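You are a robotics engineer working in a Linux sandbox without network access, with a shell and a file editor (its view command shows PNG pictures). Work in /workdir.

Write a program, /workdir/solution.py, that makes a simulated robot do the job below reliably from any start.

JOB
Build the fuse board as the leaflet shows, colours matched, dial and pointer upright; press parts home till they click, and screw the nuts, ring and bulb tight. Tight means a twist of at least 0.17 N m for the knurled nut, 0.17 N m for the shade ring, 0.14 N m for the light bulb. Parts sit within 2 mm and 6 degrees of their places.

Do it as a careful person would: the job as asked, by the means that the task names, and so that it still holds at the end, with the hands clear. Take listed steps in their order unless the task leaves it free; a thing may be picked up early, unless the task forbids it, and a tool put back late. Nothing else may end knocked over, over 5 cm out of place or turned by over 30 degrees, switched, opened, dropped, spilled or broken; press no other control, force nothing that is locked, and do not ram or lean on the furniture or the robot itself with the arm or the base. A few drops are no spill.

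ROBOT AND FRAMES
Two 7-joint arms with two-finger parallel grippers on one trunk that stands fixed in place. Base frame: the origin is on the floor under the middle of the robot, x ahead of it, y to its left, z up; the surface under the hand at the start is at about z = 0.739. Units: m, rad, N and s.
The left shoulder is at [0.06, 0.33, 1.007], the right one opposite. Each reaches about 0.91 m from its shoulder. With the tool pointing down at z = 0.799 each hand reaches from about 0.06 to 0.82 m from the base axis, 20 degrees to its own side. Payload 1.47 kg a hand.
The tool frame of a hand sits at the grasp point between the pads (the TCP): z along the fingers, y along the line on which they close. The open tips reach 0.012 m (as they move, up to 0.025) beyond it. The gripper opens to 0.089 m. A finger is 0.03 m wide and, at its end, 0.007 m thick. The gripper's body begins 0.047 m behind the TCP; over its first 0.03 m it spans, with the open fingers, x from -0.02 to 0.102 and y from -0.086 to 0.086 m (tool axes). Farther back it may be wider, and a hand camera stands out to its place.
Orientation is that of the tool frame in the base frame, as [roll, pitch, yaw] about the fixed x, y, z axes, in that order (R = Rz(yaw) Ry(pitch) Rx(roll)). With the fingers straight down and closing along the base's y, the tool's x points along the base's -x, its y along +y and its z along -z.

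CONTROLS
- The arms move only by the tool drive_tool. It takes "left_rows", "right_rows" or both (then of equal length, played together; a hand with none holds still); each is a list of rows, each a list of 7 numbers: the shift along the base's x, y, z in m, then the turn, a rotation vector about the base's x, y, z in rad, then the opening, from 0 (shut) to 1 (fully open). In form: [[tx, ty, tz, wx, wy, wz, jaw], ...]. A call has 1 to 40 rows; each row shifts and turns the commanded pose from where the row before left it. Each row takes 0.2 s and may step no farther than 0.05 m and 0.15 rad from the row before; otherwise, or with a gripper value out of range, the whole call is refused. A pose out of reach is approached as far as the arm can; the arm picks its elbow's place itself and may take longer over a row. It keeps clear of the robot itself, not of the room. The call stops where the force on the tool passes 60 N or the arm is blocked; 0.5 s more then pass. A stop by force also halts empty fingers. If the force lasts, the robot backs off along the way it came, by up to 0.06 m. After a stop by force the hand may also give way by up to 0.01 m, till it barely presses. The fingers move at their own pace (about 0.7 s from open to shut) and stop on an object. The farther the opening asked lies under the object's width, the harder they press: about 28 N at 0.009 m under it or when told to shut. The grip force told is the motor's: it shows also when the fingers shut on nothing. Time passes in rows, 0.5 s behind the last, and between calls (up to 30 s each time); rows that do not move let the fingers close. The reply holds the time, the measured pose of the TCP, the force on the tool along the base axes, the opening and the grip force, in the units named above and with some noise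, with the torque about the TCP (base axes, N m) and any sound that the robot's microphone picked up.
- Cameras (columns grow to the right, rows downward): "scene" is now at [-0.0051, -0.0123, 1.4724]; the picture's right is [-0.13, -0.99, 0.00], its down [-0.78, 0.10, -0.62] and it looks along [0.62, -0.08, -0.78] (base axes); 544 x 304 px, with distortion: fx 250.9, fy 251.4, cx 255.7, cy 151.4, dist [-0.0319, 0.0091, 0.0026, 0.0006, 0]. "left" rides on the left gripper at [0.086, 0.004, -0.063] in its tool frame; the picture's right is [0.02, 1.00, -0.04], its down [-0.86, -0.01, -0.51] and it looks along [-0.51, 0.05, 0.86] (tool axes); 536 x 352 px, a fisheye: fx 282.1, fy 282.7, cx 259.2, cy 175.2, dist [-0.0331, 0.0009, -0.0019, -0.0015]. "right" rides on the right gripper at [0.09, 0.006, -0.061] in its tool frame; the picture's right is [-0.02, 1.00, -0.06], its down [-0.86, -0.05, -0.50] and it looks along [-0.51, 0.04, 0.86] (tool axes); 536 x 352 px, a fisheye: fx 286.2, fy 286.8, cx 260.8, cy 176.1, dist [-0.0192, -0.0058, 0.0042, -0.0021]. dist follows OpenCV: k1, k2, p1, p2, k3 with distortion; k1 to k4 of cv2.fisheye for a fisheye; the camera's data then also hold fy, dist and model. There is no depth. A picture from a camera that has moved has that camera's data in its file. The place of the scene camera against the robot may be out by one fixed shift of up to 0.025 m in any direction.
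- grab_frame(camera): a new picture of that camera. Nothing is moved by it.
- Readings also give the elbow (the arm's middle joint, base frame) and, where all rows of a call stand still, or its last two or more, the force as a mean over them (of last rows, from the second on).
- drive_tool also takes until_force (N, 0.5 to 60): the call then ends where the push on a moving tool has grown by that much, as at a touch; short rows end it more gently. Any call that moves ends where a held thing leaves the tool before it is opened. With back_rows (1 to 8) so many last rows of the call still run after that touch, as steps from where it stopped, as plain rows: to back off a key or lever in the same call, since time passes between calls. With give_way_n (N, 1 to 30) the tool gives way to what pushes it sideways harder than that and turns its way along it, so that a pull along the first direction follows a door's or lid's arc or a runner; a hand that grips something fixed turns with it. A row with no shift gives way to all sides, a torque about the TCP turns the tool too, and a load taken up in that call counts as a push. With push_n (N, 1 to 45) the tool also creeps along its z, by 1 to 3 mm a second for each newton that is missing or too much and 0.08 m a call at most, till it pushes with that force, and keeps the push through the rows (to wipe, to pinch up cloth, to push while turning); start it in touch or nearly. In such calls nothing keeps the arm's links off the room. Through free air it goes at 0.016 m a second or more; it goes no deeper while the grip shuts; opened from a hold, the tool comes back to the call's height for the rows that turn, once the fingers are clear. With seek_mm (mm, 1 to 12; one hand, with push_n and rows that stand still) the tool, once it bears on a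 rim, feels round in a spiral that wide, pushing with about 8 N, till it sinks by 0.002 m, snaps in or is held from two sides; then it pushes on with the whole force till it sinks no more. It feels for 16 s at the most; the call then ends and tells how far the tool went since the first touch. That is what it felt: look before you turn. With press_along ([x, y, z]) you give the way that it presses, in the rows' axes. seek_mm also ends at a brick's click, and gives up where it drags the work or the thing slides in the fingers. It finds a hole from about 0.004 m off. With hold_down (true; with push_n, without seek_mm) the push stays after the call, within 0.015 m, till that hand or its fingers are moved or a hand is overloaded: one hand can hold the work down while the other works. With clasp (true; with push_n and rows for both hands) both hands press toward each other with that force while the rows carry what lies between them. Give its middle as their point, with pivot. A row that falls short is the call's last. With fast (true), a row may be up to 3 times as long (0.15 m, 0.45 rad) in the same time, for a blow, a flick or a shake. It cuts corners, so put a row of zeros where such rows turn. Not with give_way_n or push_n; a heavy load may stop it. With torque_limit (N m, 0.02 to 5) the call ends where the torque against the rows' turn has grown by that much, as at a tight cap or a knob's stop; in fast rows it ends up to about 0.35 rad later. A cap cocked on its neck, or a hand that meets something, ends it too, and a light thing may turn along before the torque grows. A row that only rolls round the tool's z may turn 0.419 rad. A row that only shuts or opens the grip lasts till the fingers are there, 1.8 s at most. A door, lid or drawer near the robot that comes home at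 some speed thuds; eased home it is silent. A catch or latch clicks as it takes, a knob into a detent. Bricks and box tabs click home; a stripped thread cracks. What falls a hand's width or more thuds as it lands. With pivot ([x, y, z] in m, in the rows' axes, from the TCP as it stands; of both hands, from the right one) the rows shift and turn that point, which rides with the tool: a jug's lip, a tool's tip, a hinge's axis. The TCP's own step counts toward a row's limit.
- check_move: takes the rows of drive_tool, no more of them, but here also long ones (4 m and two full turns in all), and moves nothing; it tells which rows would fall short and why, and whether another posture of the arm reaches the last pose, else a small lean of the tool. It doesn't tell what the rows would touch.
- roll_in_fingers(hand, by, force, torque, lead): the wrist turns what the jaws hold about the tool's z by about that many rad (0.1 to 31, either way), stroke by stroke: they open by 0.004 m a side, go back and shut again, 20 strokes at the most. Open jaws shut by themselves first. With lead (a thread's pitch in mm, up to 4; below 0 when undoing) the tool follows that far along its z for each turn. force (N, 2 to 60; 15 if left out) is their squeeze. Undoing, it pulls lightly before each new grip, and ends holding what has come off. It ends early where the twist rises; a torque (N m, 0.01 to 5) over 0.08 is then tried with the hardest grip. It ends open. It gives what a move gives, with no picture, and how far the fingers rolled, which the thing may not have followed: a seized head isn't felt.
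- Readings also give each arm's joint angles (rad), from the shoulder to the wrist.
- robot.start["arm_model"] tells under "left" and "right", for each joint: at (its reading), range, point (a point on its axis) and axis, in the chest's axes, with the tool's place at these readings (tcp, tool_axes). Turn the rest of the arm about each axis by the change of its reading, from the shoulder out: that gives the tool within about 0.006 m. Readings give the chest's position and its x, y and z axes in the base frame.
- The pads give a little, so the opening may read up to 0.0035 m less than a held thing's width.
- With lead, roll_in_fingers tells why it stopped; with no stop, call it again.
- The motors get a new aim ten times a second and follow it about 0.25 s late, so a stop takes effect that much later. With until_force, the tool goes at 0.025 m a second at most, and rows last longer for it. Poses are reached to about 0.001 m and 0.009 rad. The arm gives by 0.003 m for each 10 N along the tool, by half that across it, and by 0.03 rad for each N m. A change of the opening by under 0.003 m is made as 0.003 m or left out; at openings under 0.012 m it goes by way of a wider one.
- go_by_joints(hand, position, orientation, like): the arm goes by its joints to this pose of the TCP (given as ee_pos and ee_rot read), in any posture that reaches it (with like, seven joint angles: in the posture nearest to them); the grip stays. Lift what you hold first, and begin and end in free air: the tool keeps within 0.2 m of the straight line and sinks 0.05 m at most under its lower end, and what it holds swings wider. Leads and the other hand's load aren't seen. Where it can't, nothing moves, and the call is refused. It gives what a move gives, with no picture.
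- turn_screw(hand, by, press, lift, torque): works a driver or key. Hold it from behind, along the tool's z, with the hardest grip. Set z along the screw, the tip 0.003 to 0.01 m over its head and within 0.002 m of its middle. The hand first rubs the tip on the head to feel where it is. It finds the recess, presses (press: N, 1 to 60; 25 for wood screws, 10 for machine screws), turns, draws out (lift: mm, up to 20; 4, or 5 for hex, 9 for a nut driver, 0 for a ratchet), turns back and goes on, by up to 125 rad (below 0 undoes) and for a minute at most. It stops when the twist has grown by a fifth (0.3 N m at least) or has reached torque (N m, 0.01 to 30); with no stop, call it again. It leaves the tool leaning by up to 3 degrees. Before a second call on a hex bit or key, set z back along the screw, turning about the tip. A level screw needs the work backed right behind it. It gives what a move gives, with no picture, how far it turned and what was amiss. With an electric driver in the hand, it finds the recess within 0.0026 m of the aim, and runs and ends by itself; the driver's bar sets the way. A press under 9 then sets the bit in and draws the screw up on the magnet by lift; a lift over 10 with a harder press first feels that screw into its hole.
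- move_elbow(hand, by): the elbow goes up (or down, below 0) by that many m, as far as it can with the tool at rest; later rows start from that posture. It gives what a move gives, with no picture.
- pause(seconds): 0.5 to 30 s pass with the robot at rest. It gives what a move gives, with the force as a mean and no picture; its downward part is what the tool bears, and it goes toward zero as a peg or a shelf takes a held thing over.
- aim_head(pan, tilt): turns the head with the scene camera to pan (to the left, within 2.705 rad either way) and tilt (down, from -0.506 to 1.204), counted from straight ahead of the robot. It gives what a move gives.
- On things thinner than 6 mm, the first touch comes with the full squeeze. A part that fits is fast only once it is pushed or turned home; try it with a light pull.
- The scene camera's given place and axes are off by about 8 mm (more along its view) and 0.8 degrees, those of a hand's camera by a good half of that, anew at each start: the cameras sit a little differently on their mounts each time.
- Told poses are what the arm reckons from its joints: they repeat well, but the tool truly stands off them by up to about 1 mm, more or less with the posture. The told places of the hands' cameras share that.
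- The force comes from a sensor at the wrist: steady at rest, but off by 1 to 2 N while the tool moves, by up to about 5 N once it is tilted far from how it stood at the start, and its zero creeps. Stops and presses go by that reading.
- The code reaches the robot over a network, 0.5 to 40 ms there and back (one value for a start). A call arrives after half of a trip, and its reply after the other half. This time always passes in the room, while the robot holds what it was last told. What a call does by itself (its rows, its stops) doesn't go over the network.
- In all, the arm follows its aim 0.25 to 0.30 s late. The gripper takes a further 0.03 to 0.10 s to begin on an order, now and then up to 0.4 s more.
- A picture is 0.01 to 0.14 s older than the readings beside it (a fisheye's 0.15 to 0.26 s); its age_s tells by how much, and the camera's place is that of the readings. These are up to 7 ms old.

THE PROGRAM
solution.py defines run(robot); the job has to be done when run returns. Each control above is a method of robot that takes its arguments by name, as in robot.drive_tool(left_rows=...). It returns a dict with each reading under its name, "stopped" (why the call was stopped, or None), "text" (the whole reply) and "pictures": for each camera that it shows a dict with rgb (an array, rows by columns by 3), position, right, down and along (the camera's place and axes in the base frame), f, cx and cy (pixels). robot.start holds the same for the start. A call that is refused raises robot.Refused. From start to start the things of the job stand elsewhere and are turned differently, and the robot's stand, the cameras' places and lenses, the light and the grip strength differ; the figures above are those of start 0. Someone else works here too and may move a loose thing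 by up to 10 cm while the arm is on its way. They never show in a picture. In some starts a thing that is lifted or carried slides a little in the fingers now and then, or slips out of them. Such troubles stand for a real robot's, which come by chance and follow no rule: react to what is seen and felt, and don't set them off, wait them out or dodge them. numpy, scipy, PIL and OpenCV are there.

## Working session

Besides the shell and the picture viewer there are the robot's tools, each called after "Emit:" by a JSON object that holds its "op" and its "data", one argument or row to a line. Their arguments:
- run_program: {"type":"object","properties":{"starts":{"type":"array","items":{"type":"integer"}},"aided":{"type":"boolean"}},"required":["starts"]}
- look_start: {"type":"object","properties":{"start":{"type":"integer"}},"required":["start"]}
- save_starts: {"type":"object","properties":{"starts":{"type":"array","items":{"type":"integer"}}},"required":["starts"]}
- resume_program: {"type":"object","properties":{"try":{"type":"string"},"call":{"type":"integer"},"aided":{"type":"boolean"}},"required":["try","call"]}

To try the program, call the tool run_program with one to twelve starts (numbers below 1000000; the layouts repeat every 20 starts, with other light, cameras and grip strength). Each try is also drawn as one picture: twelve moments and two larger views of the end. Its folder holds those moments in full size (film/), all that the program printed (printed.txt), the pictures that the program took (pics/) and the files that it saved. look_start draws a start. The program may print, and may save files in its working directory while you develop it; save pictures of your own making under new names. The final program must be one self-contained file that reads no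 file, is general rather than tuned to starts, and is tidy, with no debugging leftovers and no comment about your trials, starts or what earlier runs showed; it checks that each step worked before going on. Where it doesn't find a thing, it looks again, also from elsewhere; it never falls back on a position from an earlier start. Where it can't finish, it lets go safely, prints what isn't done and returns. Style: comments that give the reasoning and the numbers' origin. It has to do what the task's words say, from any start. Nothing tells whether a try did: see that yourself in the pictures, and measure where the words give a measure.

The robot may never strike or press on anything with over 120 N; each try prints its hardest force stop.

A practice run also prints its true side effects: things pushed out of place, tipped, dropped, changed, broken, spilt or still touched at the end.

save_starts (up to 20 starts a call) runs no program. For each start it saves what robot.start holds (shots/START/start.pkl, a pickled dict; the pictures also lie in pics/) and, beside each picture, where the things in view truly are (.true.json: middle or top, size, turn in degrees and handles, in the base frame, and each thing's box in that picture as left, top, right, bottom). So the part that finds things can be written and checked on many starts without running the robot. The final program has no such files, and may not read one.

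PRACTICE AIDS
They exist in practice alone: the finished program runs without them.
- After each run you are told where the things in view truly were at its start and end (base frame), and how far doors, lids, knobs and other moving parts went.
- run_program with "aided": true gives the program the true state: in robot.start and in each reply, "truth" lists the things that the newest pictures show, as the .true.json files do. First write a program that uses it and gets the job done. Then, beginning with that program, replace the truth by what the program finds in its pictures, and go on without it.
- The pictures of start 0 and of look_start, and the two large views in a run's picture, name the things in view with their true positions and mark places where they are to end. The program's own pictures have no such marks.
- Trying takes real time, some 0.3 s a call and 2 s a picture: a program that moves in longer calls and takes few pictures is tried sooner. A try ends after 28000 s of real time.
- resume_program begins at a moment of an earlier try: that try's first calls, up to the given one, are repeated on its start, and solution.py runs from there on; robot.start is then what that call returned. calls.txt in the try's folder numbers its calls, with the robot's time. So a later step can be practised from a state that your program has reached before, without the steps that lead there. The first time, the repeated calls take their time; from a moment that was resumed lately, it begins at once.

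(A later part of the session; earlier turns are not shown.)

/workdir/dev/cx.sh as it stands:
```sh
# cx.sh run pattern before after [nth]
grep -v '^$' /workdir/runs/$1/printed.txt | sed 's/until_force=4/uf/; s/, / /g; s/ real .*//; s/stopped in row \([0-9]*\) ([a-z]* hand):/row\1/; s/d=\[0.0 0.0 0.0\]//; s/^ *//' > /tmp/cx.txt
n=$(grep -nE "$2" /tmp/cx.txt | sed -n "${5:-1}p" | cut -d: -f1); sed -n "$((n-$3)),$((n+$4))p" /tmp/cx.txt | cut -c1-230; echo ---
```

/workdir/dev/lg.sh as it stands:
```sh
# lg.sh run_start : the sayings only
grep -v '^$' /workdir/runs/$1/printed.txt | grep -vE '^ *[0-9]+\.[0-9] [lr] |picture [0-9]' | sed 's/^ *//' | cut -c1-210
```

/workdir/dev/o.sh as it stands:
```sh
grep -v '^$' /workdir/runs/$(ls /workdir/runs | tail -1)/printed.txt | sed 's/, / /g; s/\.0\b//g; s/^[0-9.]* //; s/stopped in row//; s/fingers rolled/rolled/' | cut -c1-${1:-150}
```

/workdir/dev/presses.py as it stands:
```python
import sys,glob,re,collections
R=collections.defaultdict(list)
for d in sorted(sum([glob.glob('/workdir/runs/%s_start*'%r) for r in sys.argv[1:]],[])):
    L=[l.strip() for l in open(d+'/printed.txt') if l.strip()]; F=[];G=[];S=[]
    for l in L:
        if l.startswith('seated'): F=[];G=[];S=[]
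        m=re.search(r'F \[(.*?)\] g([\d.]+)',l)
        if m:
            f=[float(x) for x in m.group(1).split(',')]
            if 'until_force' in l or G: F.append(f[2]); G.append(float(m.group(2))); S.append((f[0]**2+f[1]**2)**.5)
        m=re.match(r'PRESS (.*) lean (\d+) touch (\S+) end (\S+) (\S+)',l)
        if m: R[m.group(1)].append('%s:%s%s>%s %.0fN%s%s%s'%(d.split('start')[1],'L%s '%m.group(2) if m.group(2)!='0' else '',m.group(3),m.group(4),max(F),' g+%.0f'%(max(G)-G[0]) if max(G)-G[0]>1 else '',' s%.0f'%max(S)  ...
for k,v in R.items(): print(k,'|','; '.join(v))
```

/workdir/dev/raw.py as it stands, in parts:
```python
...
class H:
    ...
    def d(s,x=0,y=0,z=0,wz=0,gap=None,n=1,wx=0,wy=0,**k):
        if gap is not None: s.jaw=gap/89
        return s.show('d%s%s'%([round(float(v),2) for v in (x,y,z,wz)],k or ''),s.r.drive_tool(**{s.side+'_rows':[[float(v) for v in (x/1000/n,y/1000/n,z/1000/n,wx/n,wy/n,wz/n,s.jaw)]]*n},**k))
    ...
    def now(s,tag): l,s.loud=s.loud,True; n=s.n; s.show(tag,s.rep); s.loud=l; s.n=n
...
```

View /workdir/v/a.png

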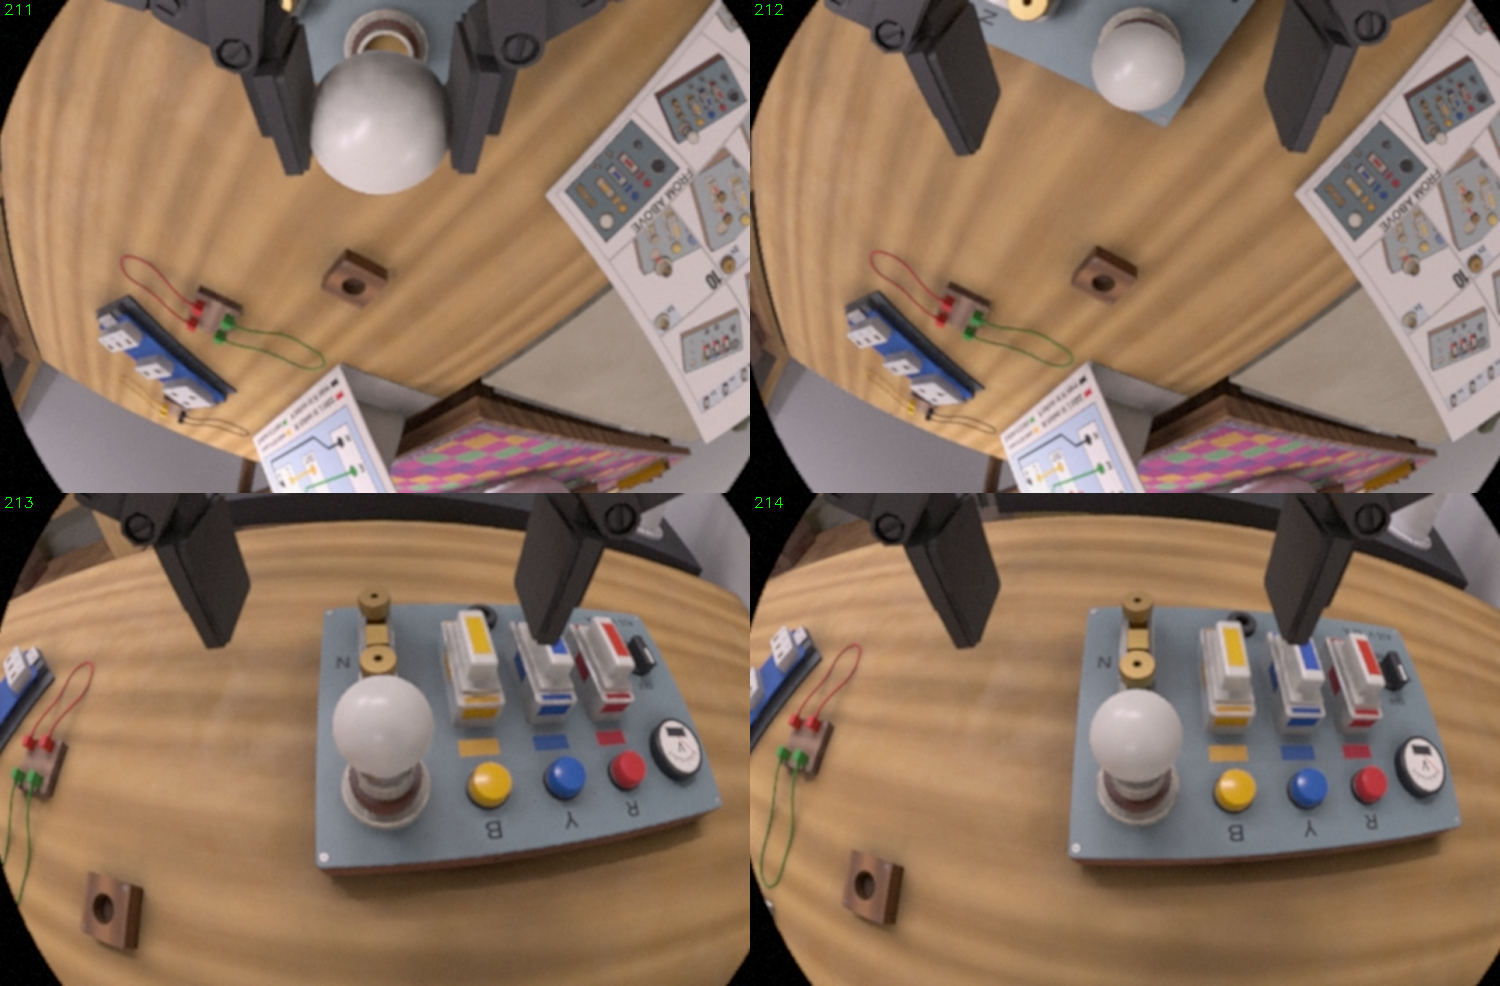

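```bash
cd /workdir; bash dev/cx.sh 029_start13 'twists' 3 3 1 | sed 's/pivot=\[[^]]*\]//'; sed -n '140,156p' runs/029_start13/calls.txt | tr '\n' ';'; grep -n -A12 'def draw_holder' src/b_shapes.py; grep -n -A22 'def draw_ring' src/b_shapes.py;  grep -n -A3 'def fingertip' src/*.py
```

```text
299.0 l drive   [559.1 203.2 809.3] F [-0.2 -0.8 0.9] g39.5 
299.7 l drive   [559.1 203.2 809.3] F [-0.2 -0.6 1.0] g39.5 
300.7 l drive  [559.1 203.2 809.3] F [0.0 -0.3 0.7] g52.7 
twists [0.13 0.13 0.13 0.15 0.15 0.16 0.15 0.16 0.15 0.17 0.17 0.18 0.19 0.2  0.19 0.2  0.2  0.19 0.18 0.18 0.18 0.18 0.5  0.51]
301.9 l drive d=[0.0 0.0 54.7] [558.6 203.4 864.1] F [0.1 0.0 0.9] g52.7 
303.1 l drive  [558.9 203.3 863.6] F [-0.1 -0.2 0.8] g88.7 
303.9 l drive  [558.9 203.3 863.6] F [-0.1 -0.1 0.9] g88.7 
---
140 198.3 s drive_tool;141 199.1 s drive_tool;142 199.9 s drive_tool;143 201.7 s drive_tool;144 202.4 s drive_tool;145 203.6 s drive_tool;146 204.4 s drive_tool;147 205.2 s drive_tool;148 205.9 s drive_tool;149 207.7 s drive_tool;150 208.5 s drive_tool;151 209.7 s drive_tool;152 210.5 s drive_tool;153 211.2 s drive_tool;154 213.0 s drive_tool;155 213.8 s drive_tool;156 215.0 s drive_tool;255:def draw_holder():
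256-    s = Shape().turned([(17, 0), (17, 9)], WHITE).turned([(27, 9), (27, 17.2), (26.3, 18)], WHITE)
257-    return s.turned([(16.1, 18), (16, 47)], WHITE).hole((0, 0, 47), 13.7)
258-
259-
260-def draw_ring():
261-    return Shape(2).turned([(21.2, 0), (21.3, 15.6)], BROWN).bore(16.7, 15.6, BROWN)
262-
263-
264-def draw_bulb():
265-    globe = [(22.6 * np.cos(a), 51 + 22.6 * np.sin(a)) for a in np.arange(-20, 90, 14) * DEG]
266-    s = Shape().turned([(9.2, 0), (12.7, 2.4), (12.7, 19)], STEEL)
267-    return s.turned([(13, 19), (14.3, 25)], WHITE).turned([(14.3, 25), *globe], WHITE)
260:def draw_ring():
261-    return Shape(2).turned([(21.2, 0), (21.3, 15.6)], BROWN).bore(16.7, 15.6, BROWN)
262-
263-
264-def draw_bulb():
265-    globe = [(22.6 * np.cos(a), 51 + 22.6 * np.sin(a)) for a in np.arange(-20, 90, 14) * DEG]
266-    s = Shape().turned([(9.2, 0), (12.7, 2.4), (12.7, 19)], STEEL)
267-    return s.turned([(13, 19), (14.3, 25)], WHITE).turned([(14.3, 25), *globe], WHITE)
268-
269-
270-def draw_stand():
271-    return Shape().box(52, 52, 0, 19, TIMBER, 1.5).hole((0, 0, 19), 13.5, paint=BLACK)
272-
273-
274-def draw_studs():
275-    profile = [(2.85, 0), (2.85, 27.5)]
276-    return Shape(2).turned(profile, BRASS, (0, -32)).turned(profile, BRASS, (0, 32))
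src/c_view.py:9:def fingertip(gap):
src/c_view.py-10-    """How far the tips reach beyond the TCP: they ride on 55 mm links, 12 mm open, 25 mm at most."""
src/c_view.py-11-    return np.sqrt(0.055 ** 2 - (gap / 2 - 0.009) ** 2) - 0.030
src/c_view.py-12-
```

```bash
cd /workdir; grep ' 300.7 s' runs/029_start13/calls.txt; cat dev/raw.py > solution.py; cat >> solution.py <<'E'
from scipy.spatial.transform import Rotation as R
def run(robot):
    h=H(robot,'left',0.59); h.loud=False
    p0=h.p.copy(); A=R.from_euler('xyz',h.rep['left_ee_rot']).as_matrix(); x,y=A[:,0],A[:,1]; F0,T0=h.F,h.T
    def pop():
        n=h.n; h.d(gap=0)
        for a in (0.03,-0.06,0.09,-0.12):
            h.d(wx=x[0]*a,wy=x[1]*a,z=2,pivot=[0,0,-.03]); h.now('tilt'); h.d(wx=-x[0]*a,wy=-x[1]*a,z=-2,pivot=[0,0,-.03])
            if h.n<n: break
        return h.n<n
    def updown(tag):
        h.d(z=20,n=4); h.d(n=5); h.now(tag+' up')
        for k in range(10): h.d(z=-2); h.now('down') if k>5 else 0
        k=0
        while h.n<0 and k<8: h.d(x=-2,y=.5,z=-5); k+=1; h.now('press')
        h.d(x=2*k,y=-.5*k,z=5*k,n=4); h.d(gap=52); h.d(n=4); h.now(tag+' open %d'%h.n)
    print(pop()); updown('by ring')
    if h.n==0: print(pop()); h.d(gap=52)
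    h.d(z=14.5); h.d(gap=0); h.now('neck')
    if h.n<0: updown('by neck')
    if h.n<0:
        h.d(gap=0); h.d(z=100,n=5); h.d(x=-80,n=4); h.d(n=40); h.d(x=80,n=4); h.d(z=-80,n=5); h.d(z=-20,n=20); updown('far')
    print('\n'*2500)
E
```

```text
245 300.7 s drive_tool
```

Emit:
{"op": "resume_program", "data": {
  "try": "029_start13",
  "call": 245
}}

```text
start 13: the program ran to its end; ended at 342 s after 44 calls; force stops 0; side effects: the hand isn't clear of fb holder; picture: runs/035_start13/film.png
truly, at the start (base frame, m): fuse board middle [0.443, 0.147, 0.768], turned -1.0 degrees; neutral block middle [0.554, -0.061, 0.744], turned 19.0 degrees; brass link middle [0.694, 0.08, 0.741], turned -87.0 degrees; blue-marked fuse base middle [0.714, 0.575, 0.749], turned 103.0 degrees; blue-marked fuse carrier middle [0.387, 0.38, 0.748], turned -154.0 degrees; pilot lamp middle [0.677, 0.459, 0.749], turned -8.0 degrees; red-marked fuse base middle [0.668, -0.1, 0.749], turned 6.0 degrees; red-marked fuse carrier middle [0.695, 0.165, 0.748], turned -92.0 degrees; pilot lamp middle [0.645, 0.22, 0.749], turned -11.0 degrees; yellow-marked fuse base middle [0.54, 0.364, 0.749], turned 12.0 degrees; yellow-marked fuse carrier middle [0.728, 0.283, 0.748], turned 77.0 degrees; pilot lamp middle [0.501, 0.535, 0.749], turned 122.0 degrees; voltmeter middle [0.672, -0.328, 0.751], turned 140.0 degrees; selector knob middle [0.589, 0.415, 0.746], turned 5.0 degrees; cable bush middle [0.435, -0.29, 0.745], turned 29.0 degrees; cable bush middle [0.433, -0.149, 0.745], turned -72.0 degrees
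truly, at the end (base frame, m): fuse board middle [0.443, 0.146, 0.768], turned -2.0 degrees; neutral block middle [0.554, -0.061, 0.744], turned 19.0 degrees; brass link middle [0.694, 0.08, 0.741], turned -87.0 degrees; blue-marked fuse base middle [0.714, 0.575, 0.749], turned 103.0 degrees; blue-marked fuse carrier middle [0.387, 0.38, 0.748], turned -154.0 degrees; pilot lamp middle [0.677, 0.459, 0.749], turned -8.0 degrees; red-marked fuse base middle [0.668, -0.1, 0.749], turned 6.0 degrees; red-marked fuse carrier middle [0.695, 0.165, 0.748], turned -92.0 degrees; pilot lamp middle [0.645, 0.22, 0.749], turned -11.0 degrees; yellow-marked fuse base middle [0.54, 0.364, 0.749], turned 12.0 degrees; yellow-marked fuse carrier middle [0.728, 0.283, 0.748], turned 77.0 degrees; pilot lamp middle [0.501, 0.535, 0.749], turned 122.0 degrees; voltmeter middle [0.672, -0.328, 0.751], turned 140.0 degrees; selector knob middle [0.589, 0.415, 0.746], turned 5.0 degrees; cable bush middle [0.435, -0.29, 0.745], turned 29.0 degrees; cable bush middle [0.433, -0.149, 0.745], turned -72.0 degrees
```

```bash
cd /workdir; bash dev/o.sh 170
```

```text
start [558.9 203.3 809.1] F [0 -0.3 0.7] T [0.05 0.03 -0.02] g52.7 
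d[0 0 2 0]{'pivot': [0 0 -0.03]} [558.7 202.3 811.2] F [0.4 0 0.4] T [0.08 0 -0.02] g39.5  heard: pop
tilt [558.7 202.3 811.2] F [0.4 0 0.4] T [0.08 0 -0.02] g39.5  heard: pop
True
by ring up [559.2 202.6 829.5] F [0 -0.3 0.5] T [0.04 0.02 -0.03] g39.5 
down [558.9 203 814.8] F [-0.1 -0.2 0.6] T [0.03 0.01 -0.02] g39.5 
down [559.1 203 813.6] F [-0.1 -0.2 0.5] T [0.02 0.02 -0.02] g39.5 
down [559.4 203 811.3] F [0 -0.1 0.5] T [0 0.02 -0.02] g39.5 
down [559.5 202.9 810.3] F [-0.4 -0.1 3] T [0 0.03 -0.03] g39.5 
press [559.4 203.1 810.2] F [-0.9 -0.2 11] T [0.03 0.04 -0.03] g39.5 
press [559.2 203.3 809.3] F [-1.5 0.3 18.1] T [0.06 0.09 -0.05] g39.5 
press [559.2 203.4 809.3] F [-1.6 0.3 25.9] T [0.06 0.24 -0.04] g39.5 
press [559 203.4 809.2] F [-1.6 0 33.5] T [0.02 0.32 -0.04] g39.5 
press [558.9 203.5 809.1] F [-2.1 0 41.9] T [-0.05 0.24 -0.04] g39.5 
press [558.7 203.5 808.8] F [-3 0.9 48.4] T [-0.03 0.15 -0.04] g39.5 
d[-2 0.5 -5 0] [558.7 203.4 807.7] F [-2 0.2 54.9] T [0.05 0.37 -0.01] g39.5  heard: snap
press [558.7 203.4 807.7] F [-2 0.2 54.9] T [0.05 0.37 -0.01] g39.5  heard: snap
d[14 -3.5 35 0] [559.4 202.9 810.1] F [0.6 -0.5 0.8] T [0.02 -0.04 -0.01] g39.5  heard: pop
by ring open -1 [559.2 203.3 809.5] F [-0.2 -0.2 0.8] T [0.01 0 -0.03] g52 
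neck [559.7 202.8 825.5] F [-0.6 -0.4 3.9] T [-0.08 0.02 -0.03] g31.2 
by neck up [559 203.1 844.1] F [-0.2 -0.3 0.4] T [0.02 0.01 -0.03] g31.2 
down [559.2 202.9 830.1] F [0.2 -0.5 0.8] T [0.02 -0.02 -0.04] g31.2 
down [559.1 202.7 827.7] F [-0.2 -0.4 0.7] T [0.02 -0.01 -0.03] g31.2 
down [559.1 202.8 825.8] F [-0.2 -0.5 1.2] T [0.03 0 -0.04] g31.2 
down [559.5 202.8 825.5] F [-0.8 -0.4 3.9] T [0 0.04 -0.04] g31.2 
press [559.4 202.7 825.1] F [-1.4 -0.4 11.1] T [-0.03 0.07 -0.04] g31.2 
d[-2 0.5 -5 0] [559.1 203.3 824.1] F [0 -0.6 17] T [-0.03 0.11 -0.01] g30.7  heard: snap
press [559.1 203.3 824.1] F [0 -0.6 17] T [-0.03 0.11 -0.01] g30.7  heard: snap
by neck open 0 [559.2 203.1 824.1] F [0 -0.2 1.2] T [0.02 0.02 -0.03] g52 
```

```bash
cd /workdir; cat src/e_bench.py; python3 dev/presses.py 030 2>/dev/null | grep -i holder | head -20
```

```text
# ---------------------------------------------------------------------------------------------
# The room that the arms have: a height map of the bench, the wall on its left, the other arm.

CELL = 2.5 * MM
MAP_CORNER, MAP_SIZE = np.array([0.1, -0.85]), (420, 680)
TALLEST = 0.30      # the leaflet

# Balls that hold the left arm's links, as (x, y, z, radius) in the frames of the elbow, the wrist
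# and the tool; measured in the head's pictures. The right arm is their mirror image.
ELBOW_BALLS = np.array([(0, 0, 0, 0.065), (0, 0.08, 0, 0.065), (-0.07, 0.08, 0.02, 0.07),
                        (-0.078, 0.03, 0.11, 0.06), (-0.078, 0, 0.2, 0.05), (-0.078, -0.02, 0.28, 0.06)])
WRIST_BALLS = np.array([(0, -0.02, 0, 0.06), (0, 0.05, -0.03, 0.06), (-0.06, 0.035, -0.03, 0.06),
                        (-0.076, 0, 0.02, 0.05), (-0.076, 0, 0.07, 0.045)])
HAND_BALLS = np.array([(0, 0, -0.1, 0.075), (0.075, 0, -0.07, 0.045), (0, 0, -0.02, 0.06)])
# In the base frame: the arms' feet, the beam that bears them, and the head's post.
TRUNK_BALLS = np.array([(0.06, y, z, 0.085) for y in (-0.33, 0.33) for z in (0.8, 0.9, 1.0)]
                       + [(0.02, y, 0.68, 0.14) for y in (-0.2, -0.1, 0, 0.1, 0.2)]
                       + [(-0.03, 0, z, 0.12) for z in (0.8, 0.9, 1.0, 1.1, 1.2, 1.3, 1.45)])


def disc(radius):
    return cv2.getStructuringElement(cv2.MORPH_ELLIPSE, (2 * radius + 1, 2 * radius + 1))


def carried(frames, points):
    """The points as each of a stack of frames carries them."""
    return points @ frames[:, :3, :3].transpose(0, 2, 1) + frames[:, None, :3, 3]


def finger_points(gap):
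    # Sections of a finger: distance from its tip, thickness, half width (mm).
    sections = ((0, 7, 15), (8, 9, 15), (16, 11, 15), (27, 14, 15), (42, 22, 16), (58, 33, 18), (75, 42, 20))
    return np.array([(x * half * MM, side * (gap / 2 + y * MM), fingertip(gap) - back * MM)
                     for back, thickness, half in sections for y in (0, thickness)
                     for x in (-1, -0.5, 0, 0.5, 1) for side in (-1, 1)])


# Points 8 mm inside the gripper's body and its camera.
BODY_POINTS = np.vstack([0.051 * circle(16) + z * Z for z in (-0.085, -0.11, -0.135, -0.16)]
                        + list(itertools.product((0.055, 0.075, 0.096), (-0.015, 0.015), (-0.055, -0.1))))


def arm_balls(side, joints):
    """Centres (for each posture) and radii of the arm's balls; the hand's three come last."""
    frames, mirror = link_frames(side, joints), (1, 1 if side == 'left' else -1, 1)
    balls = (ELBOW_BALLS, WRIST_BALLS, HAND_BALLS)
    return (np.concatenate([carried(T, b[:, :3] * mirror) for T, b in zip(frames, balls)], 1),
            np.vstack(balls)[:, 3])


class Bench:
    def __init__(self):
        self.top = 0.739        # as the task tells it, till it is measured
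        self.wall = None        # normal and offset
        self.wood = {}          # the wood's tones in each camera
        self.clear = np.full(MAP_SIZE, TALLEST, 'f4')       # the least height seen through
        self.maps = None

    def places(self, cells, height=0.0):
        return np.insert(MAP_CORNER + cells * CELL, 2, self.top + height, axis=-1)

    def cells(self, points):
        return ((points[..., :2] - MAP_CORNER) / CELL).round().astype('i4').clip(0, np.subtract(MAP_SIZE, 1))

    def grid(self, stride, height=0.0):
        return self.places(np.moveaxis(np.indices(MAP_SIZE)[:, ::stride, ::stride], 0, -1), height)

    def learn_wood(self, views):
        """Most of the bench before the robot is bare, and wood is warmer than what lies on it."""
        near = self.grid(3)
        near = near[(np.abs(near[..., :2] - (0.45, -0.05)) < (0.12, 0.4)).all(2)]
        for side in {view.side for view in views}:
            tones = np.vstack([sample(v.tones, v.project(near))[v.shows(v.project(near))]
                               for v in views if v.side == side])
            warmth = tones[:, 0] + tones[:, 1]
            wood = np.median(tones[warmth > np.median(warmth)], 0)
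            for _ in range(3):
                wood = np.median(tones[np.linalg.norm((tones - wood)[:, :2], axis=1) < 0.12], 0)
            self.wood[side] = wood

    def bare(self, view):
        """The pixels that show bare wood: its hue, no edge, and part of a large patch."""
        hue = np.linalg.norm((view.tones - self.wood[view.side])[..., :2], axis=2)
        slope = np.sqrt(sum(cv2.Sobel(view.tones, -1, i, 1 - i) ** 2 for i in (0, 1)).sum(2)) / 8
        mask = ((cv2.blur(hue, (3, 3)) < 0.11) & (slope < 0.055) & (view.valid > 0)).astype('u1')
        _, labels, stats, _ = cv2.connectedComponentsWithStats(cv2.morphologyEx(mask, cv2.MORPH_OPEN, disc(2)))
        return ((labels > 0) & (stats[labels, cv2.CC_STAT_AREA] > 400)).astype('u1')

    def carve(self, view):
        """Where bare wood shows through a place, nothing stands that high."""
        bare = self.bare(view)
        for height in (0, 0.015, 0.03, 0.045, 0.06, 0.08):
            cells = np.argwhere(self.clear > height + MM)
            cells = cells[np.abs(cells - self.cells(view.eye)).max(1) < 0.6 / CELL]
            seen = sample(bare, view.project(self.places(cells, height))) > 0
            self.clear[tuple(cells[seen].T)] = height

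    def find_wall(self):
        """The wall runs along the wood's left edge, some 2 cm beyond it."""
        wood = cv2.morphologyEx((self.clear == 0).astype('u1'), cv2.MORPH_OPEN, disc(4))
        rows = np.flatnonzero(wood.any(1))[::2]
        edge = self.places(np.c_[rows, MAP_SIZE[1] - 1 - wood[rows, ::-1].argmax(1)])
        normals = circle(720)[130:231]
        offsets = normals @ edge.T
        beyond = offsets[:, None, :] - offsets[:, :, None]
        support = (np.exp(-(beyond / (5 * MM)) ** 2) - 2 * (beyond > 12 * MM)).sum(2)
        i, j = np.unravel_index(support.argmax(), support.shape)
        self.wall = normals[i], max(offsets[i, j], normals[i] @ SHOULDER['left'] + 0.1) + 0.015

    def stamp(self, things):
        heights = np.zeros(MAP_SIZE, 'f4')
        pieces = [apply(T, corners) for shape, T in things for corners in shape.corners]
        for points in sorted(pieces, key=lambda p: p[:, 2].max()):
            outline = cv2.convexHull(self.cells(points)[:, ::-1].astype('i4'))
            cv2.fillConvexPoly(heights, outline, points[:, 2].max() - self.top)
        return heights

    def vacate(self, things):
        self.clear[cv2.dilate(self.stamp(things), disc(5)) > 0] = 0

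    def furnish(self, things, taken=()):
        """Makes the height maps, widened for fingers, gripper and arm, with these (shape, pose).

        taken: things that are about to be picked up, and so are in nobody's way.
        """
        known = self.stamp(things)
        unknown = np.where(cv2.dilate(known + self.stamp(taken), disc(5)) > 0, 0, self.clear)
        # What was never seen through is taken to rise like the leaflet: by 3 in 2 from its front
        # edge, and steeply from its sides.
        seen, rows = unknown == 0, np.arange(MAP_SIZE[0], dtype='f4')[:, None]
        behind = (rows - np.maximum(np.maximum.accumulate(rows * seen), seen.argmax(0))).clip(0)
        inside = cv2.distanceTransform((~seen).astype('u1'), cv2.DIST_L2, 3)
        ramp = (0.012 + np.minimum(1.5 * behind, 4 * inside) * CELL).astype('f4')
        fine = np.maximum(cv2.dilate(known, disc(1)), np.minimum(unknown, ramp))
        self.maps = fine, cv2.dilate(fine, disc(4)), cv2.dilate(fine, disc(4), iterations=5)

    def free_spots(self, radius):
        """Roomy places to set a part down: handy for the left arm, for the right, and for both."""
        grid = self.grid(1)
        room = cv2.distanceTransform((self.maps[0] == 0).astype('u1'), cv2.DIST_L2, 5) * CELL - radius
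        awkward = [np.abs(np.linalg.norm((grid - at)[..., :2], axis=2) - 0.42) for at in SHOULDER.values()]
        walled = (grid @ self.wall[0] - self.wall[1] + 0.25).clip(0)
        worth = room.clip(None, 0.07) - (room < 0.02) - 0.2 * walled - 0.03 * np.abs(grid[..., 1])
        best = {(worth - 0.8 * a ** 2).argmax() for a in (*awkward, np.maximum(*awkward))}
        return grid.reshape(-1, 3)[sorted(best)]

    def headroom(self, points, level):
        cells = self.cells(points)
        over = points[..., 2] - self.top - self.maps[level][cells[..., 0], cells[..., 1]]
        return np.minimum(over, self.wall[1] - points @ self.wall[0])

    def hand_room(self, tools, gap, level=0):
        """The least clearance of the gripper at each of these poses."""
        return np.minimum(self.headroom(carried(tools, finger_points(gap)), level).min(1),
                          self.headroom(carried(tools, BODY_POINTS), 1).min(1) - 11 * MM)

    def arm_room(self, arm, joints, other_joints):
        """The least clearance of the links, for each posture, to the room and the rest of the robot."""
        centres, radii = arm_balls(arm.side, joints)
        room = (self.headroom(centres[:, :-3], 2) - radii[:-3]).min(1)
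        others, sizes = arm_balls(arm.other.side, other_joints)
        others, sizes = np.vstack([others[0], TRUNK_BALLS[:, :3]]), np.r_[sizes + 0.02, TRUNK_BALLS[:, 3]]
        apart = np.linalg.norm(centres[:, :, None] - others, axis=3) - radii[:, None] - sizes
        return np.minimum(room, apart.min((1, 2)))
lamp holder | 22:1.2>-0.2 23N; 23:1.4>0.4 5N; 24:1.3>0.1 18N; 26:L8 0.7>-0.3 4N; 27:2.3>1.1 33N; 30:1.0>1.0 0N; 31:L8 1.8>0.6 15N; 32:L8 1.1>0.0 5N
```

```bash
cd /workdir; for s in 21 22 23 24 26 27 28 30 31 32; do echo $s $(grep -o 'snap' runs/030_start$s/printed.txt | wc -l) $(grep -o 'pop' runs/030_start$s/printed.txt | wc -l) $(grep -E 'fastened (cable|pilot|sel|volt|fuse|lamp)' runs/030_start$s/printed.txt | wc -l); done; bash dev/lg.sh 030_start21 | awk '/===== knurled/{f=1} f' | grep -v '^@\|=====' | cut -c1-170 | head -90
```

```text
21 13 0 13
22 15 2 14
23 15 1 14
24 14 0 14
26 14 0 14
27 14 0 14
28 13 0 13
30 14 1 14
31 15 1 14
32 14 0 14
plan 0.50 right lean 0>0 w24.6 o36.6 True [ 0.6325 -0.0918  0.8342] None
confirm knurled nut 0.77 [0.83 0.72 0.99] rivals [('0.77', 0), ('0.64', 90), ('0.57', 179)] moved [-0.  -0.1] 
plan 0.48 right lean 0>0 w24.6 o36.6 True [ 0.6325 -0.0918  0.8342] None
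in hand [0.66 0.51 0.23 0.15 0.21] px 1.1 TRUE-est(tool) [0.1 1.2 0.4] tilt 0 yaw 26.0/2
in hand [0.97 0.82 0.37 0.18 0.26] px 1.0 
board moved [0.5 0.3] -0.09 agree 0.73
gauge 0.5
worked from 7.2 to 7.5
insert left 7.5 of 8.4
board moved [ 3.6 -6.5] -0.28 agree 0.23
found knurled nut [0.6617 0.0122 0.7776] 0.48 tilt 0
knurled nut: it slipped out of the fingers; trying again
confirm knurled nut 0.46 [0.17 0.7  0.99] rivals [('0.45', 0), ('0.34', 90), ('0.32', 179)] moved [ 1.4 -0.4] 
confirm knurled nut 0.45 [0.18 0.68 0.99] rivals [('0.46', 0), ('0.41', 90), ('0.36', 179)] moved [-0.3  1. ] 
knurled nut: no grip suited it; trying again
confirm knurled nut 0.47 [0.18 0.72 0.99] rivals [('0.47', 0), ('0.33', 179), ('0.26', 90)] moved [ 0.3 -1.2] 
confirm knurled nut 0.46 [0.1  0.77 1.  ] rivals [('0.47', 0), ('0.33', 179), ('0.31', 90)] moved [-0.6  0.3] 
knurled nut: no grip suited it; trying again
confirm knurled nut 0.44 [0.14 0.68 0.99] rivals [('0.47', 90), ('0.31', 179), ('0.28', 0)] moved [0.  0.6] 
confirm knurled nut 0.45 [0.12 0.72 1.  ] rivals [('0.45', 0), ('0.34', 90), ('0.32', 179)] moved [-0.1  0.5] 
knurled nut: no grip suited it; trying again
REFUSED left {'hand': 'left', 'position': [0.41036504576403476, 0.2487056510517183, 0.9606744053700609], 'like': [0.0005491009684112869, -0.6650974233977323, 0.3995449431
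board found again [ 0.5933 -0.0419]
found knurled nut [ 0.3487 -0.1933  0.7374] 0.83 tilt 0
found lamp holder [ 0.5892 -0.467   0.7374] 0.79 tilt 0
found light bulb [ 0.9332 -0.3046  0.7374] 0.72 tilt 78
found shade ring [ 0.4577 -0.2014  0.7374] 0.61 tilt 0
found bulb stand [ 0.7586 -0.3474  0.7374] 0.58 tilt 0
found knurled nut [ 0.5794 -0.1622  0.8073] 0.54 tilt 0
plan 1.69 right lean 0>0 w24.6 o36.6 False [0.32   0.     0.7694] None
confirm knurled nut 0.49 [0.5  0.82 0.53] rivals [] moved [ 0.1 -0.4] 
plan 1.58 right lean 0>0 w24.6 o36.6 False [0.32   0.     0.7694] None
knurled nut: it is stuck, and the board would come up with it; trying again
plan 2.09 right lean 0>0 w24.6 o36.6 False [0.32   0.     0.7694] None
confirm knurled nut 0.46 [0.34 0.85 0.56] rivals [] moved [ 0.1 -0.2] 
plan 2.09 right lean 0>0 w24.6 o36.6 False [0.32   0.     0.7694] None
knurled nut: it is stuck, and the board would come up with it; trying again
plan 2.64 right lean -8>-8 w24.6 o36.6 False [0.3176 0.0014 0.7692] None
confirm knurled nut 0.70 [0.94 0.71 0.77] rivals [] moved [-1.2  0.2] 
plan 2.25 right lean 0>0 w24.6 o36.6 False [0.32   0.     0.7694] None
knurled nut: it is stuck, and the board would come up with it; trying again
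plan 4.03 right lean 0>0 w24.6 o36.6 False [0.32   0.     0.7694] None
confirm knurled nut 0.68 [0.94 0.72 0.72] rivals [] moved [0.9 0.5] 
plan 4.03 right lean 0>0 w24.6 o36.6 False [0.32   0.     0.7694] None
knurled nut: it is stuck, and the board would come up with it; trying again
plan 4.22 right lean 0>0 w24.6 o36.6 False [0.32   0.     0.7694] None
confirm knurled nut 0.69 [0.94 0.73 0.72] rivals [] moved [-0.6  0.3] 
plan 4.23 right lean 0>0 w24.6 o36.6 False [0.32   0.     0.7694] None
knurled nut: it is stuck, and the board would come up with it; trying again
board found again [ 0.5926 -0.0408]
found lamp holder [ 0.5908 -0.4658  0.7374] 0.73 tilt 0
found knurled nut [ 0.3481 -0.1949  0.7374] 0.71 tilt 0
found bulb stand [ 0.7583 -0.3471  0.7374] 0.64 tilt 0
found shade ring [ 0.4544 -0.2007  0.7374] 0.54 tilt 0
found light bulb [ 0.8518 -0.6673  0.7374] 0.48 tilt 78
plan 2.51 right lean 0>0 w24.6 o36.6 True [ 0.5782 -0.1612  0.8342] None
confirm knurled nut 0.60 [0.84 0.42 0.99] rivals [('0.68', 0), ('0.55', 179), ('0.55', 90)] moved [1.1 2.6] 
plan 2.43 right lean 0>0 w24.6 o36.6 True [ 0.5782 -0.1612  0.8342] None
in hand [0.77 0.62 0.33 0.19 0.23] px 1.3 TRUE-est(tool) [-181.6  144.4  -66.8] tilt 0 yaw 53.0/149
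in hand [1.   0.85 0.32 0.5  0.22] px 1.7 
board moved [0.1 0.4] 0.14 agree 0.71
gauge 4.3
worked from 20.5 to 20.4
insert left 20.4 of 8.4
set down at -0.1
knurled nut: it did not go in; trying again
plan 1.82 right lean 0>0 w24.6 o36.6 True [ 0.5786 -0.1608  0.8342] None
confirm knurled nut 0.72 [0.89 0.58 1.  ] rivals [('0.72', 0), ('0.60', 179), ('0.55', 90)] moved [ 0.5 -0.1] TRUE-est(tool) [-211.6   93.1  -67.3] tilt 0 yaw 57.0/147
plan 1.83 right lean 0>0 w24.6 o36.6 True [ 0.5786 -0.1608  0.8342] None
in hand [0.92 0.77 0.43 0.2  0.29] px 2.1 TRUE-est(tool) [-208.   100.7  -65.7] tilt 0 yaw 57.0/162
in hand [1.01 0.86 0.32 0.48 0.19] px 0.5 
board moved [0.2 0.1] 0.03 agree 0.72
gauge 4.7
worked from 21.0 to 21.0
insert left 21.0 of 8.4
set down at 0.4
knurled nut: it did not go in; trying again
plan 1.26 right lean 0>0 w24.6 o36.6 True [ 0.5789 -0.1607  0.8342] None
confirm knurled nut 0.73 [0.89 0.6  1.  ] rivals [('0.73', 0), ('0.63', 90), ('0.62', 179)] moved [-1.  -0.9] TRUE-est(tool) [  76.6 -219.5  -66.5] tilt 0 yaw 60.0/156
plan 1.00 right lean 0>0 w24.6 o36.6 True [ 0.5789 -0.1607  0.8342] None
in hand [0.75 0.6  0.31 0.2  0.18] px 1.5 TRUE-est(tool) [0.7 0.2 0.3] tilt 0 yaw 148.0/-69
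in hand [1.   0.85 0.24 0.24 0.23] px 0.5 
board moved [-0.9 -1.3] 0.0 agree 0.71
gauge 4.3
worked from 20.8 to 20.7
insert left 20.7 of 8.4
set down at -0.1
knurled nut: it did not go in; trying again
knurled nut: the board is awkwardly placed and cannot be moved; trying again
knurled nut: the board is awkwardly placed and cannot be moved; trying again
```

```bash
cd /workdir; bash dev/cx.sh 030_start21 'knurled nut: it slipped' 62 0 | cut -c1-150 | head -64
```

```text
1291.3 r drive uf d=[0.5 0.2 -19.0] [535.2 -203.8 773.9] F [0.4 0.0 -1.0] g36.4 
1292.3 r drive  [535.2 -203.8 773.9] F [0.4 -0.1 -0.9] g25.2 
1293.1 r drive  [535.2 -203.8 774.0] F [0.4 -0.2 -0.8] g25.2 
picture 119
in hand [0.66 0.51 0.23 0.15 0.21] px 1.1 TRUE-est(tool) [0.1 1.2 0.4] tilt 0 yaw 26.0/2
1294.5 r drive d=[0.0 0.0 80.0] [535.5 -204.6 853.5] F [0.4 0.2 -1.8] g25.2 
1296.7 r go_by [632.5 -91.9 914.2] F [0.3 0.1 -1.5] g25.2 
1297.5 r drive  [632.3 -92.1 914.0] F [0.3 0.1 -1.7] g25.2 
picture 120
in hand [0.97 0.82 0.37 0.18 0.26] px 1.0 
board moved [0.5 0.3] -0.09 agree 0.73
1298.8 r drive d=[-31.1 -6.3 -40.0] [601.1 -98.2 874.0] F [0.2 0.1 -1.6] g25.2 
1300.5 r drive uf d=[0.1 -0.2 -26.0] [601.3 -98.2 848.3] F [0.4 0.1 -1.4] g25.2 
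1302.1 r drive uf d=[-0.1 -0.2 -8.3] [602.0 -98.0 844.5] F [0.5 0.2 -0.8] g25.2 row5 FORCE
gauge 0.5
1303.3 r drive  [602.0 -98.0 844.5] F [0.6 0.2 -0.9] g25.2 
1304.1 r drive d=[0.0 0.0 12.0] [601.1 -98.5 856.7] F [0.3 0.1 -1.7] g25.2 
1305.0 r drive d=[31.7 6.4 -1.0] [633.4 -92.2 855.9] F [0.4 0.1 -1.6] g25.2 
1305.8 r drive d=[-0.6 0.1 -0.2] [632.0 -92.0 855.6] F [0.4 -0.2 -1.4] g25.2 
1306.6 r drive d=[0.8 -0.1 0.1] [632.4 -91.9 855.1] F [0.3 0.1 -1.6] g25.2 
1307.5 r drive uf d=[0.4 -0.2 -7.4] [633.6 -92.2 848.3] F [0.4 0.0 -1.5] g25.2 
1309.3 r drive uf d=[-0.8 0.1 -13.0] [633.8 -91.9 842.5] F [0.6 0.3 -1.7] g24.8 row6 FORCE
1310.3 r drive d=[-1.7 -0.7 -4.1] [633.7 -91.9 842.5] F [3.0 1.2 3.0] g24.8 
1311.3 r drive d=[0.7 0.2 -1.3] [633.7 -92.0 842.5] F [2.0 0.7 4.8] g24.8 
1312.2 r drive d=[1.3 0.0 0.0] [633.8 -91.9 842.5] F [-2.7 -0.3 6.2] g24.8 
1313.2 r drive d=[-0.6 1.3 0.0] [633.8 -91.9 842.5] F [-1.5 -1.3 5.9] g24.8 
1314.2 r drive d=[-1.5 0.1 0.0] [633.7 -91.9 842.5] F [3.9 0.0 4.3] g24.8 
1315.2 r drive d=[-1.0 -1.4 0.0] [633.7 -92.0 842.5] F [4.8 1.1 3.8] g24.8 
1316.1 r drive d=[0.8 -1.7 0.0] [633.7 -92.0 842.5] F [5.6 2.3 3.4] g24.8 
1317.1 r drive d=[2.0 -0.1 0.0] [633.7 -92.0 842.5] F [0.6 1.2 4.9] g24.8 
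1318.1 r drive d=[1.2 1.8 0.0] [633.8 -92.0 842.5] F [-3.1 -0.7 6.3] g24.8 
1319.0 r drive d=[-1.0 2.1 0.0] [633.8 -91.9 842.5] F [-2.6 -2.7 6.5] g24.8 
1320.0 r drive d=[-2.5 0.1 0.0] [633.7 -91.9 842.5] F [2.6 -1.3 4.9] g24.8 
1321.0 r drive d=[-1.4 -2.2 0.0] [633.6 -92.0 842.5] F [6.8 1.6 3.2] g24.8 
1321.9 r drive d=[1.3 -2.5 0.0] [633.3 -92.2 842.5] F [5.7 3.3 3.6] g24.8 
1322.9 r drive d=[3.0 -0.1 0.0] [633.4 -92.2 842.5] F [-1.0 1.9 5.5] g24.8 
1323.9 r drive d=[1.7 2.6 0.0] [633.6 -92.1 842.5] F [-7.5 -1.5 7.8] g24.8 
1324.8 r drive d=[-1.5 2.9 0.0] [633.6 -92.0 842.5] F [-5.4 -4.3 7.6] g24.8 
1325.8 r drive d=[-3.4 0.1 0.0] [633.5 -92.0 842.5] F [1.7 -2.7 5.2] g24.8 
1326.8 r drive d=[-1.9 -3.1 0.0] [632.5 -92.5 842.8] F [7.0 1.3 3.5] g24.8 
1327.7 r drive d=[1.8 -3.3 0.0] [632.5 -92.6 842.8] F [4.6 4.1 3.8] g24.8 
1328.7 r drive d=[3.9 -0.1 0.0] [632.7 -92.5 842.8] F [-5.0 2.1 7.0] g24.8 
1329.7 r drive d=[-2.0 3.5 0.0] [632.6 -92.5 842.8] F [-3.0 -0.7 6.8] g24.8 
1330.4 r drive d=[0.5 0.4 4.7] [632.6 -92.4 842.8] F [0.1 -0.2 -0.3] g24.8 
1331.5 r drive uf d=[0.2 0.3 -7.5] [632.7 -92.4 842.8] F [-0.1 0.0 -0.7] g24.8 row3 FORCE
worked from 7.2 to 7.5
insert left 7.5 of 8.4
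1332.7 r drive  [632.7 -92.4 842.8] F [-0.1 0.1 -1.0] g24.8 
1334.1 r drive d=[0.0 0.0 72.5] [631.9 -92.4 913.2] F [0.6 1.6 -16.4] g24.8 
1335.9 r go_by DQ=[0.03 0.11 0.01 -0.26 -0.01 0.12 -0.48] [585.2 -166.7 886.7] F [0.8 -1.0 -2.3] g0.0 stopped (right hand): the held thing left the to
1337.0 r drive  [585.2 -164.7 886.2] F [0.5 0.0 -1.2] g0.0 
1338.4 l drive  [300.3 420.0 1079.6] F [0.0 -0.1 0.2] g88.8 
1339.2 r drive d=[0.0 0.0 11.2] [584.6 -165.2 897.7] F [0.4 -0.2 -1.3] g0.0 
1340.5 r drive  [584.7 -165.1 897.7] F [0.3 0.1 -1.2] g88.8 
1343.2 r go_by [584.0 -143.0 880.8] F [0.1 -0.2 -1.3] g88.8 
1344.0 r drive  [584.2 -143.0 880.9] F [0.1 -0.1 -1.3] g88.8 
picture 121
board moved [ 3.6 -6.5] -0.28 agree 0.23
1347.8 r go_by [642.2 -132.4 931.4] F [0.2 0.1 -1.5] g88.8 
1348.6 r drive  [642.3 -132.3 931.5] F [0.3 0.0 -1.2] g88.8 
picture 122
found knurled nut [0.6617 0.0122 0.7776] 0.48 tilt 0
knurled nut: it slipped out of the fingers; trying again
---
```

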